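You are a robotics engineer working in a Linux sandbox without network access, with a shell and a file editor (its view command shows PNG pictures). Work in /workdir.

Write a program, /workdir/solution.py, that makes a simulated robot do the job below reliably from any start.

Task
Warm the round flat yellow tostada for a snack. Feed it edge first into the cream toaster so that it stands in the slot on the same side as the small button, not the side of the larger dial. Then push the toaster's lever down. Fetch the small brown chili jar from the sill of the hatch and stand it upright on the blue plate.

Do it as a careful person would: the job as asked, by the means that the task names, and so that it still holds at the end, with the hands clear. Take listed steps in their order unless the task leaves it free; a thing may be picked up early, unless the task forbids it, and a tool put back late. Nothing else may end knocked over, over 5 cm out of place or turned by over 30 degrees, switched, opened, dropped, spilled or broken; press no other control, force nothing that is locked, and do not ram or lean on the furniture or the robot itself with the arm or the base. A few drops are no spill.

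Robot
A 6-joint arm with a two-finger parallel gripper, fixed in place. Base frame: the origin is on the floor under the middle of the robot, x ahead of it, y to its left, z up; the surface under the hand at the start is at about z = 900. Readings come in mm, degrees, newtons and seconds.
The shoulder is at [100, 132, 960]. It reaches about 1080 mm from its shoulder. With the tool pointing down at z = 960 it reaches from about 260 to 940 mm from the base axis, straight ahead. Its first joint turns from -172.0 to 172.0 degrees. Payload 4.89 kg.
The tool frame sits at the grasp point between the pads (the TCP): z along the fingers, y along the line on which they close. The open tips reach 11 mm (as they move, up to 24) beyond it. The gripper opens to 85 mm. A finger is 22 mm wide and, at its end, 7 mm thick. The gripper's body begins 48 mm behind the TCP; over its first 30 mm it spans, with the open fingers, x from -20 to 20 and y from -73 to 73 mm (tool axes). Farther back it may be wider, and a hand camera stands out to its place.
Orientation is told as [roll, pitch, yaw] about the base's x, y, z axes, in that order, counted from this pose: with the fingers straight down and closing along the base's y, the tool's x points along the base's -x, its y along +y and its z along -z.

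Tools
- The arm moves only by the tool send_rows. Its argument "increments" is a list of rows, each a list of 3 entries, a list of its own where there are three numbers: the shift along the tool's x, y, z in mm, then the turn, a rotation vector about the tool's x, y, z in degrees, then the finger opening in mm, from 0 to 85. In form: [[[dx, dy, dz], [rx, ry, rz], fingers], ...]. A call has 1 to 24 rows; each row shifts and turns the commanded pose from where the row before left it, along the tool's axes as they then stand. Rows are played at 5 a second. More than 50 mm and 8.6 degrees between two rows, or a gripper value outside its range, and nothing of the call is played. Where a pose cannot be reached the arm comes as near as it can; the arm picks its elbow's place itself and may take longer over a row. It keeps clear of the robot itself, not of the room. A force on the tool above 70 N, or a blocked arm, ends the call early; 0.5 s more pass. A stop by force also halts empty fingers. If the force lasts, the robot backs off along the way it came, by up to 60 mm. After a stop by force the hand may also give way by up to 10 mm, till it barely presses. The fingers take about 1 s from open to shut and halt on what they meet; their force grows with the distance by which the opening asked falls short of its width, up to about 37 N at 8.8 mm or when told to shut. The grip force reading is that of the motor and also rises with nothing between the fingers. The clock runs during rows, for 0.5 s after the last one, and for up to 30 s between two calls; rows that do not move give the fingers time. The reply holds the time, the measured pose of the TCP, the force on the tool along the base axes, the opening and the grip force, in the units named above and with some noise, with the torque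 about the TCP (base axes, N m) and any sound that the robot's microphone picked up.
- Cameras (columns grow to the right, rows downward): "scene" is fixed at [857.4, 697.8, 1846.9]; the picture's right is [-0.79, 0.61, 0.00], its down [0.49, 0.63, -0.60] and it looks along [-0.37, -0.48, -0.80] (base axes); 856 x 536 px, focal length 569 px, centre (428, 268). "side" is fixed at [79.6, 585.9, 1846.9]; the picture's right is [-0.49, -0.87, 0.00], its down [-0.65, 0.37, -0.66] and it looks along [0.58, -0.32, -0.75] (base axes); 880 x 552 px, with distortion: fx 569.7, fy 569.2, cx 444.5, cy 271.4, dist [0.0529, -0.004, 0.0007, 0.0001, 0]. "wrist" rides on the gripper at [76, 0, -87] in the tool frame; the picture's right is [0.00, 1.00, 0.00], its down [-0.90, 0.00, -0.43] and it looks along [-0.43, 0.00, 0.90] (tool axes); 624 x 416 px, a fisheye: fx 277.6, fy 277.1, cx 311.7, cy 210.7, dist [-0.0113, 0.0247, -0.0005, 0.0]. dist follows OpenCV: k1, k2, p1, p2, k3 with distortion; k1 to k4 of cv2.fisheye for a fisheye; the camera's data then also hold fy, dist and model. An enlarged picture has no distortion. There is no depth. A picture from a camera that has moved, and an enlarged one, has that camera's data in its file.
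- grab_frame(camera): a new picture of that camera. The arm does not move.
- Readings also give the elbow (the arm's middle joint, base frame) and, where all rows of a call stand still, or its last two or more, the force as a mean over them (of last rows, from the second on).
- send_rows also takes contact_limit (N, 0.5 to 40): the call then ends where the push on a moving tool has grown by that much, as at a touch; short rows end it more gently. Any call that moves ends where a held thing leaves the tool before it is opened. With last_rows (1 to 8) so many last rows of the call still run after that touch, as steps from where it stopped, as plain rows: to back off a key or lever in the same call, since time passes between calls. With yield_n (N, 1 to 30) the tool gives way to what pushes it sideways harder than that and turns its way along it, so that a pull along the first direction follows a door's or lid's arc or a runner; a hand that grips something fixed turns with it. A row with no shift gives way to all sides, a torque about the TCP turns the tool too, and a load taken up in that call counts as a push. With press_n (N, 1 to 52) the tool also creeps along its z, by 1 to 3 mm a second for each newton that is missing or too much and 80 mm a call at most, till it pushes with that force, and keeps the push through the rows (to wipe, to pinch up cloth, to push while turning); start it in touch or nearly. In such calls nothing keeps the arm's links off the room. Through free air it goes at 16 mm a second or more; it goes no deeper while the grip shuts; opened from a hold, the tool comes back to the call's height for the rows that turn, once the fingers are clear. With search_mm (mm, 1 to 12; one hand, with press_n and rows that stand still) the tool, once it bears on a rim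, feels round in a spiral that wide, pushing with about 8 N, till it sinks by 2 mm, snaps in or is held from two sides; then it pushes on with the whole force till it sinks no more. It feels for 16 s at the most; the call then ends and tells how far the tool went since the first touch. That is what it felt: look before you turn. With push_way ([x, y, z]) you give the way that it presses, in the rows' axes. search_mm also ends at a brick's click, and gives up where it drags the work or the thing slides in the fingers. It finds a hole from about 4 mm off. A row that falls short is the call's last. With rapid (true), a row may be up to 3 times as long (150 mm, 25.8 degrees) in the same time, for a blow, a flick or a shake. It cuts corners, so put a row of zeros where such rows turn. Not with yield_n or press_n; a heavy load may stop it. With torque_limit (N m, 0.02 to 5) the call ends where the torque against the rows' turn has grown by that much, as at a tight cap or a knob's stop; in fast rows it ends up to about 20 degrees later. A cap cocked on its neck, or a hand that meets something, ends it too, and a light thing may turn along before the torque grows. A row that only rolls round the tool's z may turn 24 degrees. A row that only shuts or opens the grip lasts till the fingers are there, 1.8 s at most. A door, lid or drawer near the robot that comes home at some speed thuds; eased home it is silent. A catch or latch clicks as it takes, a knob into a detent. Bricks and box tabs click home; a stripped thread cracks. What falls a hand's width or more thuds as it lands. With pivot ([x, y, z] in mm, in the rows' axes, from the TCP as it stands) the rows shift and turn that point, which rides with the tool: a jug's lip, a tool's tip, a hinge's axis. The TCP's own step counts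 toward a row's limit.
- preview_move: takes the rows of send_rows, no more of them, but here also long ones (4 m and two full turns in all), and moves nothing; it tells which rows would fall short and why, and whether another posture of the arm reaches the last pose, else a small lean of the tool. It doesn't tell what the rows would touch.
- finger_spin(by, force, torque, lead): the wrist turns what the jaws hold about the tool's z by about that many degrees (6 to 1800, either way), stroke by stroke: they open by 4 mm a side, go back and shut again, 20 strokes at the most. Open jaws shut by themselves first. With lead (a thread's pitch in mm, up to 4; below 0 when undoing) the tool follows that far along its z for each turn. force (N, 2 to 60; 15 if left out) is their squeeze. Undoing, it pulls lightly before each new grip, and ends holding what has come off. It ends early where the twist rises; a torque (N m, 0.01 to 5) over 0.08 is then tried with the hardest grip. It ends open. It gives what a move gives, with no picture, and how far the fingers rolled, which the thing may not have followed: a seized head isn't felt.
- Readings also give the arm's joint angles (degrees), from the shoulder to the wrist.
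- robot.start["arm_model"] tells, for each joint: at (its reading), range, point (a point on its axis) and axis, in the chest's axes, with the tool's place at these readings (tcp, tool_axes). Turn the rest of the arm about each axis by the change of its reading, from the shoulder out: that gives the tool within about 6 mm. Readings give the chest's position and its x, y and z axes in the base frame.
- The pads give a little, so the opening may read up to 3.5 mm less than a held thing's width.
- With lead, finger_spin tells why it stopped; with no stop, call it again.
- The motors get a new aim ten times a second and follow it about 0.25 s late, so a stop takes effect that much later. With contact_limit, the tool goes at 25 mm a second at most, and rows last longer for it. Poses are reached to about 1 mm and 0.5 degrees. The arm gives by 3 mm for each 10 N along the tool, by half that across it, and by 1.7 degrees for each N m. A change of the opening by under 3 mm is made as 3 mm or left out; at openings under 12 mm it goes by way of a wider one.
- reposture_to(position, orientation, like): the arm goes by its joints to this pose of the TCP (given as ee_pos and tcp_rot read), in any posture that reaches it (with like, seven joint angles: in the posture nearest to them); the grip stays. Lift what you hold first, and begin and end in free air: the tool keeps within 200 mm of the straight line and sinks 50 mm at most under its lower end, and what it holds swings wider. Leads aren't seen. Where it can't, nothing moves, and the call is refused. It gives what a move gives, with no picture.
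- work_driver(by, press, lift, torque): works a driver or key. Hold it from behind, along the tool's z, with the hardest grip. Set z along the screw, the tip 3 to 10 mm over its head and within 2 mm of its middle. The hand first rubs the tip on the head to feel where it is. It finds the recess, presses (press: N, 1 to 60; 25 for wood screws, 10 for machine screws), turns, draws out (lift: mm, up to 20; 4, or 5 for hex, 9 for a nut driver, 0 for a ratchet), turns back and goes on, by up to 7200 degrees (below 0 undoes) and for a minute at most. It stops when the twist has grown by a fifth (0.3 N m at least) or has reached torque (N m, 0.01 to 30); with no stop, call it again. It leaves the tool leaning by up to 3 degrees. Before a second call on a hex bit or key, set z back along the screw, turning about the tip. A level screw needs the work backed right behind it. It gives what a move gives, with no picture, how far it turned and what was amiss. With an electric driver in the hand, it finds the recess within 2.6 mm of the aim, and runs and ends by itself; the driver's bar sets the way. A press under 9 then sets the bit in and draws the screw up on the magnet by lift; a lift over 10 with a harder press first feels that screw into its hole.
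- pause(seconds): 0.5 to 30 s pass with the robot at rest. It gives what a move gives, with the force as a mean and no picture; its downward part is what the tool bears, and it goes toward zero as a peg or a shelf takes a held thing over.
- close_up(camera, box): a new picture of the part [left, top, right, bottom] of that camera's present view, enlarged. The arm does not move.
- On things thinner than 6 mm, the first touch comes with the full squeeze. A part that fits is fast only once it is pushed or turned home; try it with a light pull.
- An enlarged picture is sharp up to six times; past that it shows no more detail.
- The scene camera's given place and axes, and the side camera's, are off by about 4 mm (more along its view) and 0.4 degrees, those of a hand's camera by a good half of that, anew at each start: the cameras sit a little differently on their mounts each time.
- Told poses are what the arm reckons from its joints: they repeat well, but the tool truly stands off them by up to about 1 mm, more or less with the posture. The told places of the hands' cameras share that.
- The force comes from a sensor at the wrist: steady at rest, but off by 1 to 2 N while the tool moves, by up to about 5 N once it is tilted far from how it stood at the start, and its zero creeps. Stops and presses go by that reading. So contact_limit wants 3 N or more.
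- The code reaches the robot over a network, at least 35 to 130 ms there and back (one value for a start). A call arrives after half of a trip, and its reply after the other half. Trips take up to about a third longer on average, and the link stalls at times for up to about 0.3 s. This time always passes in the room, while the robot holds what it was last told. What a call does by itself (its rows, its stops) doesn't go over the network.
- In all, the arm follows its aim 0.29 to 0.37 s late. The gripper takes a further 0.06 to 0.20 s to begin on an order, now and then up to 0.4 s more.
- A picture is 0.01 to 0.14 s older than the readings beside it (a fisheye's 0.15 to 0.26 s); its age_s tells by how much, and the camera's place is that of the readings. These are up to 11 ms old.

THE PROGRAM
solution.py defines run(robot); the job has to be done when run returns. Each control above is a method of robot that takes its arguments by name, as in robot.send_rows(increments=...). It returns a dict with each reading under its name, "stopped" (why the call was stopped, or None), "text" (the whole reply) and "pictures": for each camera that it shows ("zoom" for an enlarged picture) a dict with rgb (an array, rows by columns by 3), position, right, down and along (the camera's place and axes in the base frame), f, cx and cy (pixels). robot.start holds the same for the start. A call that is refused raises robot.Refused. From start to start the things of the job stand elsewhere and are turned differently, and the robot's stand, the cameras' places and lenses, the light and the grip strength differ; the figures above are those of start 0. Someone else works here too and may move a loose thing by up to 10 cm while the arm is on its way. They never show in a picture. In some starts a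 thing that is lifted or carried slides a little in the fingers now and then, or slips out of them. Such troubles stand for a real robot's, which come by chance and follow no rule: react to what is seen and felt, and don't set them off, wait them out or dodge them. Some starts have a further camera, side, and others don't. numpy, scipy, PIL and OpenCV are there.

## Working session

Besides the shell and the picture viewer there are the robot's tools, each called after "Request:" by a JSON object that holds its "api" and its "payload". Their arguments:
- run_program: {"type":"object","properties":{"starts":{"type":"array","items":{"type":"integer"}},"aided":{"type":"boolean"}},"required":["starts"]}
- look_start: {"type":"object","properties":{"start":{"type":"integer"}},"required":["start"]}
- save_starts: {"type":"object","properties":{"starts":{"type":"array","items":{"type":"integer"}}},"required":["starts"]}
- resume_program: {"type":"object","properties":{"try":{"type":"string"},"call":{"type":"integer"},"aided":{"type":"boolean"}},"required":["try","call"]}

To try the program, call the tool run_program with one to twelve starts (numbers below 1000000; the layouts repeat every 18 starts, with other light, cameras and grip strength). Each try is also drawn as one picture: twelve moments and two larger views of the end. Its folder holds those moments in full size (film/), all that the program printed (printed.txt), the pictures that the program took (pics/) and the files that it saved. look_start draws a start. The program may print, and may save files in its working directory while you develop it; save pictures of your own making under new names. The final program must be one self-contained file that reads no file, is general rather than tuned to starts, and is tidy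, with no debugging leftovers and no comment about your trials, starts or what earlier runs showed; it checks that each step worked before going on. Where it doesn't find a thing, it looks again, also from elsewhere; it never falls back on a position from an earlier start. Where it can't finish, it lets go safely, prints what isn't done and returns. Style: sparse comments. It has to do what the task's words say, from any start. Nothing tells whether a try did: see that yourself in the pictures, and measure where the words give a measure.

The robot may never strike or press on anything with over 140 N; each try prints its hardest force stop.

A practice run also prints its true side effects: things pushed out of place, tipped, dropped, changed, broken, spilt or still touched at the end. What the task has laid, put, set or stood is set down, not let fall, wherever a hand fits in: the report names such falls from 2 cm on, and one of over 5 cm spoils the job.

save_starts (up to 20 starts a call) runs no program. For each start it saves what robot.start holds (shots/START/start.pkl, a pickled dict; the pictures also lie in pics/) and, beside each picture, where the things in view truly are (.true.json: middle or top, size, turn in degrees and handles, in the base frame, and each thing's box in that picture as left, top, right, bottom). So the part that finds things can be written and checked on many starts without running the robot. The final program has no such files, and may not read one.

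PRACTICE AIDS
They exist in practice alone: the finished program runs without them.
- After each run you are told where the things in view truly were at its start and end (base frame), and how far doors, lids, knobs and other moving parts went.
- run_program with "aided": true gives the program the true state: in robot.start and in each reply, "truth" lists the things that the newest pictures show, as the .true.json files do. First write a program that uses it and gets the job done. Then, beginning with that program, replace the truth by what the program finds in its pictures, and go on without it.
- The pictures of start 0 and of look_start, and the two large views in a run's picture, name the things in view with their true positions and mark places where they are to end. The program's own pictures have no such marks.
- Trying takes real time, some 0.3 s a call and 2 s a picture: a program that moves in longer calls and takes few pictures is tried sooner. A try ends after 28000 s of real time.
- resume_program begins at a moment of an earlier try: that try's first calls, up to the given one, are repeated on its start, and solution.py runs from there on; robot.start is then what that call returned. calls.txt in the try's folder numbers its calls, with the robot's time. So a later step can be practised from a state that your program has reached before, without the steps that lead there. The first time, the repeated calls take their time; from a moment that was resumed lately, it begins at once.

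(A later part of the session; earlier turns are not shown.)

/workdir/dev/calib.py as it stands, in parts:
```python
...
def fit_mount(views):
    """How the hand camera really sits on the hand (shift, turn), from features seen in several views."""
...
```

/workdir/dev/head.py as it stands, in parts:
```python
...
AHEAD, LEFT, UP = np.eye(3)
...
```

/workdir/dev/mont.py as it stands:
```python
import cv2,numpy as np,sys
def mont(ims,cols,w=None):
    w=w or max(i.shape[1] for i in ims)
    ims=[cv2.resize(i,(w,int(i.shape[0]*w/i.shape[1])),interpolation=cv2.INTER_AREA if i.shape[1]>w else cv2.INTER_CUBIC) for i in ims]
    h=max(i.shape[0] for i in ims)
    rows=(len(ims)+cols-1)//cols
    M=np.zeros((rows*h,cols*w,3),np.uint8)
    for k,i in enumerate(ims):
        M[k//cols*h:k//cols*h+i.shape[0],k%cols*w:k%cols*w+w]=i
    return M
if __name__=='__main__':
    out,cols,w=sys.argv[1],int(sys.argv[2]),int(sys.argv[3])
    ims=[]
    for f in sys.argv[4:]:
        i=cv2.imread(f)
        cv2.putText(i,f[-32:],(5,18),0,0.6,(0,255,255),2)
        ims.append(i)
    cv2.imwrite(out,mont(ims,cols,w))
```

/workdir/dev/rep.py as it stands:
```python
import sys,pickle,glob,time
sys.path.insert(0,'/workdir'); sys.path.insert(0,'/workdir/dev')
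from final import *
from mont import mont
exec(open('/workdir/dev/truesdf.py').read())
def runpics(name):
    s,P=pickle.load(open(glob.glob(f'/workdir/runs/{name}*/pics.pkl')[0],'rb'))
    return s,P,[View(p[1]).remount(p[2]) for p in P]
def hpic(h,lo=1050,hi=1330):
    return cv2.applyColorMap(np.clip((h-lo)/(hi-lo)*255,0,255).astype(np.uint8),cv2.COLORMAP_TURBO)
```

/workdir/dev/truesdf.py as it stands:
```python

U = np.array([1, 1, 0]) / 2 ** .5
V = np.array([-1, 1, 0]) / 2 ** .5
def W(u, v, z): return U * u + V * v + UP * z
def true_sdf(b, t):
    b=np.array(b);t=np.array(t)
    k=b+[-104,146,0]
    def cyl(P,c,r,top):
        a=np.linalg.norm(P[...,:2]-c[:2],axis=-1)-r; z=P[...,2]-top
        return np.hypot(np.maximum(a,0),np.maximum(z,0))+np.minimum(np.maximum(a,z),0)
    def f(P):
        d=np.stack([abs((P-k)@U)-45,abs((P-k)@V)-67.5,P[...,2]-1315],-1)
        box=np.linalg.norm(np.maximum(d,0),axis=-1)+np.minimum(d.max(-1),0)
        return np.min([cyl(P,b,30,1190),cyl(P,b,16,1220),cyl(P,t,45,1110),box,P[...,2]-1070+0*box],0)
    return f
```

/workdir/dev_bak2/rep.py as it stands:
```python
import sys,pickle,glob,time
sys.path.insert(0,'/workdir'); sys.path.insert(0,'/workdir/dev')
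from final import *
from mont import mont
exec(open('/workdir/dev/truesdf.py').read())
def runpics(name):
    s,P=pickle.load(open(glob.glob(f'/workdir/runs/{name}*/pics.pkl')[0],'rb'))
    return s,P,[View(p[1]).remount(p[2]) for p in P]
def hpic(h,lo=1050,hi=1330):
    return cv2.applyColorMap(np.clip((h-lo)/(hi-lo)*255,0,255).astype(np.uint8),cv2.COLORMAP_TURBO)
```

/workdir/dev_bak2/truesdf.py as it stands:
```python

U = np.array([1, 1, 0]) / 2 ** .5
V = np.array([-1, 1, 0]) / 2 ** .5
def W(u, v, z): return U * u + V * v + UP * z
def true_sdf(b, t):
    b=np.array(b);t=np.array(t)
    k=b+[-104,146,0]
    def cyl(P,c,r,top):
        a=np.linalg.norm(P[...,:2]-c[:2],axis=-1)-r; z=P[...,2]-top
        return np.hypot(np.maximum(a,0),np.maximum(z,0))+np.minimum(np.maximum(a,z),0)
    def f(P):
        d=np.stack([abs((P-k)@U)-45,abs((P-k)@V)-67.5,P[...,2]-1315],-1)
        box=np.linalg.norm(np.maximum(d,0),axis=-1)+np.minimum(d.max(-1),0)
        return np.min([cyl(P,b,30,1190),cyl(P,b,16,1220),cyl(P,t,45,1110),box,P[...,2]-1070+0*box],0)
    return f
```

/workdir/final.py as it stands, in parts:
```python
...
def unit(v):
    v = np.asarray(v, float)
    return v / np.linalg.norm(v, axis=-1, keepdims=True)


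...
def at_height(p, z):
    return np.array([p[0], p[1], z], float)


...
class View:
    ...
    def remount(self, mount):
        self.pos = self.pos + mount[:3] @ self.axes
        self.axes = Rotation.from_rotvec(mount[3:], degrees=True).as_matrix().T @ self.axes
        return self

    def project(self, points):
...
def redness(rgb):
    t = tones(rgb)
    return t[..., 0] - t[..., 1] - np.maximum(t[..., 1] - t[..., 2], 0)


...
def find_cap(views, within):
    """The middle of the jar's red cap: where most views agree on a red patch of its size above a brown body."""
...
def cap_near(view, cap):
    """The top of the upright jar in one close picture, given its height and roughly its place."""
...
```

```bash
cd /workdir; cat > /tmp/a.py <<'E'
exec(open('/workdir/dev/rep.py').read())
for n in range(36,45):
    s,P,Vs=runpics(f'014_start{n}')
    views=[View(s['pictures']['wrist'])]+[View(p[1]) for p in P[:6]]
    m=fit_mount(views)
    idx=[i for i,p in enumerate(P) if p[0][-1:]==['survey_sill'] and P[min(i+1,len(P)-1)][0][-1:]!=['survey_sill']][0]-4
    for mm in (P[-1][2],m):
        vs=[View(p[1]).remount(mm) for p in P[idx:idx+5]]; c=np.array(P[idx+4][5]['chili jar']['centre'])+[0,0,30]
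        o=' %s'%(find_cap(vs,lambda p:np.linalg.norm(p-c)<50)-c).round(1)
        for i,p in enumerate(P):
            if p[0][-1:]==['pick_jar'] and len(o)<110:
                top=at_height(p[5]['chili jar']['centre'],1145); r=cap_near(View(p[1]).remount(mm),top)
                o+=' None' if r is None else ' %s'%(r-top)[:2].round(1)
        print(n,o)
E
python /tmp/a.py
```

```text
36  [-0.8 -0.7 -2.1] [-1.5 -4.3] [-1.3 -2. ] [-5.7 -3.5] [-4.8 -4. ]
36  [-0.3  0.  -2.1] [-2.  -6.2] [-1.7 -3.5] [-6.8 -5.1] [-5.3 -5.7]
37  [ 0.5 -0.   0.8] [-1.7 -2.9]
37  [ 1.4  0.7 -1.1] [-2.3 -4.8]
38  [-1.1 -0.5 -0.2] [-1.2  1. ]
38  [-0.9  0.5 -2.4] [-2.6  1.4]
39  [ 1.7 -0.2  4.3] [ -0.3 -10. ] [-1.  -7.5] [0.3 4.4] [-0.   4.3] [  0.5 -10.1] [-2.6 -0.8] [-0.4 -9.7] [-1.  -7.8]
39  [-0.5  0.9 -0.9] [-0.3 -4. ] [-0.9 -0.5] [-1.4  2.2] [-1.6  2.3] [-0.1 -4.3] [-3.3  6.4] [-0.3 -3.7] [-1.  -0.8]
40  [ 0.  -0.9  2. ] [-2.5 -1.4]
40  [ 0.4  0.4 -0.8] [-2.5 -3.1]
41  [ 0.6  1.8 -0.4] [-2.  -5.6] [-0.7 -1.5] [-2.3 -5.6]
41  [ 1.5  3.  -3.9] [-2. -8.] [ 0.1 -0.4] [-2.3 -8.1]
42  [-0.4 -1.1 -0.9] [-0.8 -4.1]
42  [ 0.6 -0.5 -2.1] [-1.  -6.4]
43  [-1.1  1.2 -3.8] [ 1.  -6.6] [-0.9 -1. ] [ 1.1 -6.9] [-2.9  3.9] [ 1.2 -6.7] [-4.  7.] [ 1.2 -6.2] [-1.  -1.1]
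43  [-0.6  2.2 -4.7] [ 1.6 -6.5] [-0.1 -1.4] [ 1.7 -6.6] [-2.2  3.6] [ 1.7 -6.5] [-3.2  6.7] [ 1.7 -6. ] [-0.3 -1.4]
44  [ 0.   2.8 -0. ] [-3.4  0.2]
44  [ 0.4  3.5 -1.6] [-3.9 -0.7]
```

```bash
cd /workdir; cat > /tmp/a.py <<'E'
exec(open('/workdir/dev/rep.py').read())
def blob(points):
    m = cv2.moments(cv2.convexHull(np.float32(points)))
    return np.array([m["m10"]/m["m00"], m["m01"]/m["m00"], np.sqrt(m["m00"]/np.pi)])
ring=np.array([[np.cos(a),np.sin(a),0] for a in np.radians(np.arange(0,360,10))])
obs=[];ims=[]
for n in range(36,45):
    s,P,Vs=runpics(f'014_start{n}')
    m=fit_mount([View(s['pictures']['wrist'])]+[View(p[1]) for p in P[:6]])
    for i,p in enumerate(P):
        if p[0][-1:] in (['pick_jar'],['survey_sill']) and p[5]['chili jar']['tilt']==0:
            v=View(p[1]).remount(m); top=at_height(p[5]['chili jar']['centre'],1144.5)
            if np.linalg.norm(v.pos-top)>480: continue
            k=3; big=cv2.resize(cv2.GaussianBlur(v.rgb,(0,0),.7),None,fx=k,fy=k,interpolation=cv2.INTER_LINEAR)
            red=(redness(big)>.35).astype(np.uint8); _,lab=cv2.connectedComponents(red)
            u=((v.project(top-8*UP)+.5)*k).astype(int)
            if not(0<=u[1]<lab.shape[0]) or lab[u[1],u[0]]==0: continue
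            pts=(np.argwhere(lab==lab[u[1],u[0]])[:,::-1]+.5)/k-.5
            if pts[:,1].min()<1: continue
            obs.append((n,p[1],m,top,blob(pts),np.linalg.norm(v.pos-top),-unit(top-v.pos)[2]))
pickle.dump(obs,open('/tmp/obs.pkl','wb'))
def res(x):
    r=[]
    for n,pic,m,top,b,d,st in obs:
        v=View(pic).remount(m+np.r_[x[:6]])
        pr=blob(v.project(np.vstack([top+x[6]*ring,top+x[6]*ring-x[7]*UP])))
        r+=list((pr-b+[0,0,x[8]])*d/277)
    return np.array(r)
x0=np.r_[np.zeros(6),23,16,0]
f=optimize.least_squares(lambda y:res(x0+y-1),np.ones(9),diff_step=.05,loss='soft_l1'); x=x0+f.x-1
print(len(obs),x.round(2),res(x0).reshape(-1,3).std(0),f.fun.reshape(-1,3).std(0))
for o,r in zip(obs,f.fun.reshape(-1,3)):
    if o[5]<200: print(o[0],round(o[5]),round(o[6],2),r.round(1),end=' | ')
E
python /tmp/a.py
```

```text
100 [-1.19  1.99 -1.76  0.22  0.28  0.17 23.39 17.44  0.05] [1.06219711 1.37630087 0.41828755] [0.90877344 0.86467962 0.3708511 ]
36 187 0.56 [-0.8  0.1 -0.6] | 36 139 0.52 [0.5 0.9 0.5] | 36 142 0.57 [-0.3  1.   0.3] | 37 138 0.61 [ 0.8 -0.1  0.1] | 38 145 0.97 [1.8 0.5 0.3] | 39 135 0.32 [-0.5 -0.9 -0.1] | 39 157 0.99 [1.9 0.3 0.2] | 39 127 0.24 [-0.7 -0.9 -0.1] | 39 134 0.31 [-0.5 -0.9 -0. ] | 39 151 0.42 [-0.3 -0.8 -0.2] | 39 146 0.37 [-2.4 -3.2 -1.6] | 40 142 0.69 [ 0.3 -0.5  0.3] | 41 122 0.4 [ 0.6 -0.5  0. ] | 41 124 0.39 [ 0.4 -0.6  0.1] | 42 138 0.61 [0.9 0.6 0.2] | 43 126 0.25 [ 0.   0.4 -0.5] | 43 121 0.16 [-0.1  0.5 -0.5] | 43 117 0.17 [ 0.1  0.5 -0.5] | 43 126 0.25 [ 0.3  0.2 -0.4] | 43 122 0.15 [ 0.2  0.5 -0.6] | 43 117 0.17 [ 0.2  0.4 -0.5] | 43 126 0.24 [ 0.2  0.3 -0.4] | 43 136 0.93 [ 0.6 -0.1  0.2] | 44 145 0.78 [-0.7  0.2  0.3] | 
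```

```bash
cd /workdir; cat > /tmp/a.py <<'E'
exec(open('/workdir/dev/rep.py').read())
ims=[]
for n in (36,37,38,41,43):
    s,P,Vs=runpics(f'014_start{n}')
    f=[i for i,p in enumerate(P) if p[0][-1:]==['feed_tostada']][-1]
    pl=[i for i,p in enumerate(P) if p[0][-1:]==['place_jar']][-3:]
    ims+=[Vs[i].rgb[...,::-1] for i in [f,f+1]+pl]
cv2.imwrite('m.png',mont(ims,5,390))
E
python /tmp/a.py; grep -h "pick_tostada@\|feed_tostada@\|study_toaster@\|study_edge@\|slide_to_edge@" runs/014*/log.txt | paste - - - - -
```

```text
study_toaster@38 (-2.3 -1.0 0.0) 44.9 side 1	study_edge@42 -274.8 44.9	slide_to_edge@81 (-2.1 0.6 3.0) u=-258	pick_tostada@100 [-1.  0.  2.]	feed_tostada@126 (149.9 36.8 12.0)
study_toaster@37 (2.8 -1.5 0.0) 45.0 side 1	study_edge@41 -274.9 45.0	slide_to_edge@58 (-0.2 0.8 3.0) u=-260	pick_tostada@74 [-0. -0. -0.]	feed_tostada@98 (151.3 17.0 13.0)
study_toaster@37 (0.3 0.2 0.0) 45.0 side 1	study_edge@41 -275.8 45.0	slide_to_edge@68 (-1.9 0.6 3.0) u=-259	pick_tostada@91 [-1. -0.  2.]	feed_tostada@114 (154.9 38.9 14.0)
study_toaster@38 (-3.0 1.8 0.0) 44.6 side 1	study_edge@43 -279.2 45.1	slide_to_edge@58 (-6.0 1.5 3.0) u=-258	pick_tostada@80 [-3. -1.  6.]	feed_tostada@102 (147.1 39.6 13.0)
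study_toaster@38 (0.8 0.3 0.0) 44.9 side 1	study_edge@42 -277.6 44.9	slide_to_edge@58 (-1.2 1.1 3.0) u=-260	pick_tostada@76 [-1. -0.  2.]	feed_tostada@98 (157.0 38.2 13.0)
study_toaster@39 (2.4 -0.7 0.0) 45.0 side 1	study_edge@43 -275.3 45.0	slide_to_edge@70 (-0.5 0.8 3.0) u=-260	pick_tostada@90 [-0.  0.  0.]	feed_tostada@116 (157.0 33.9 6.0)
study_toaster@36 (-1.3 -0.6 0.0) 45.0 side 1	study_edge@40 -275.3 44.5	slide_to_edge@75 (-1.1 0.8 3.0) u=-260	pick_tostada@91 [-2.  0.  1.]	feed_tostada@116 (143.5 38.9 13.0)
study_toaster@36 (-1.5 -1.0 0.0) 45.0 side 1	study_edge@40 -274.8 45.0	slide_to_edge@66 (-0.9 0.9 3.0) u=-259	pick_tostada@90 [-1. -0.  1.]	feed_tostada@115 (140.7 38.9 13.0)
study_toaster@37 (0.7 0.1 0.0) 45.0 side 1	study_edge@40 -274.0 45.0	slide_to_edge@76 (-1.8 1.1 3.0) u=-258	pick_tostada@96 [-2. -0.  2.]	feed_tostada@118 (145.0 38.9 13.0)
```

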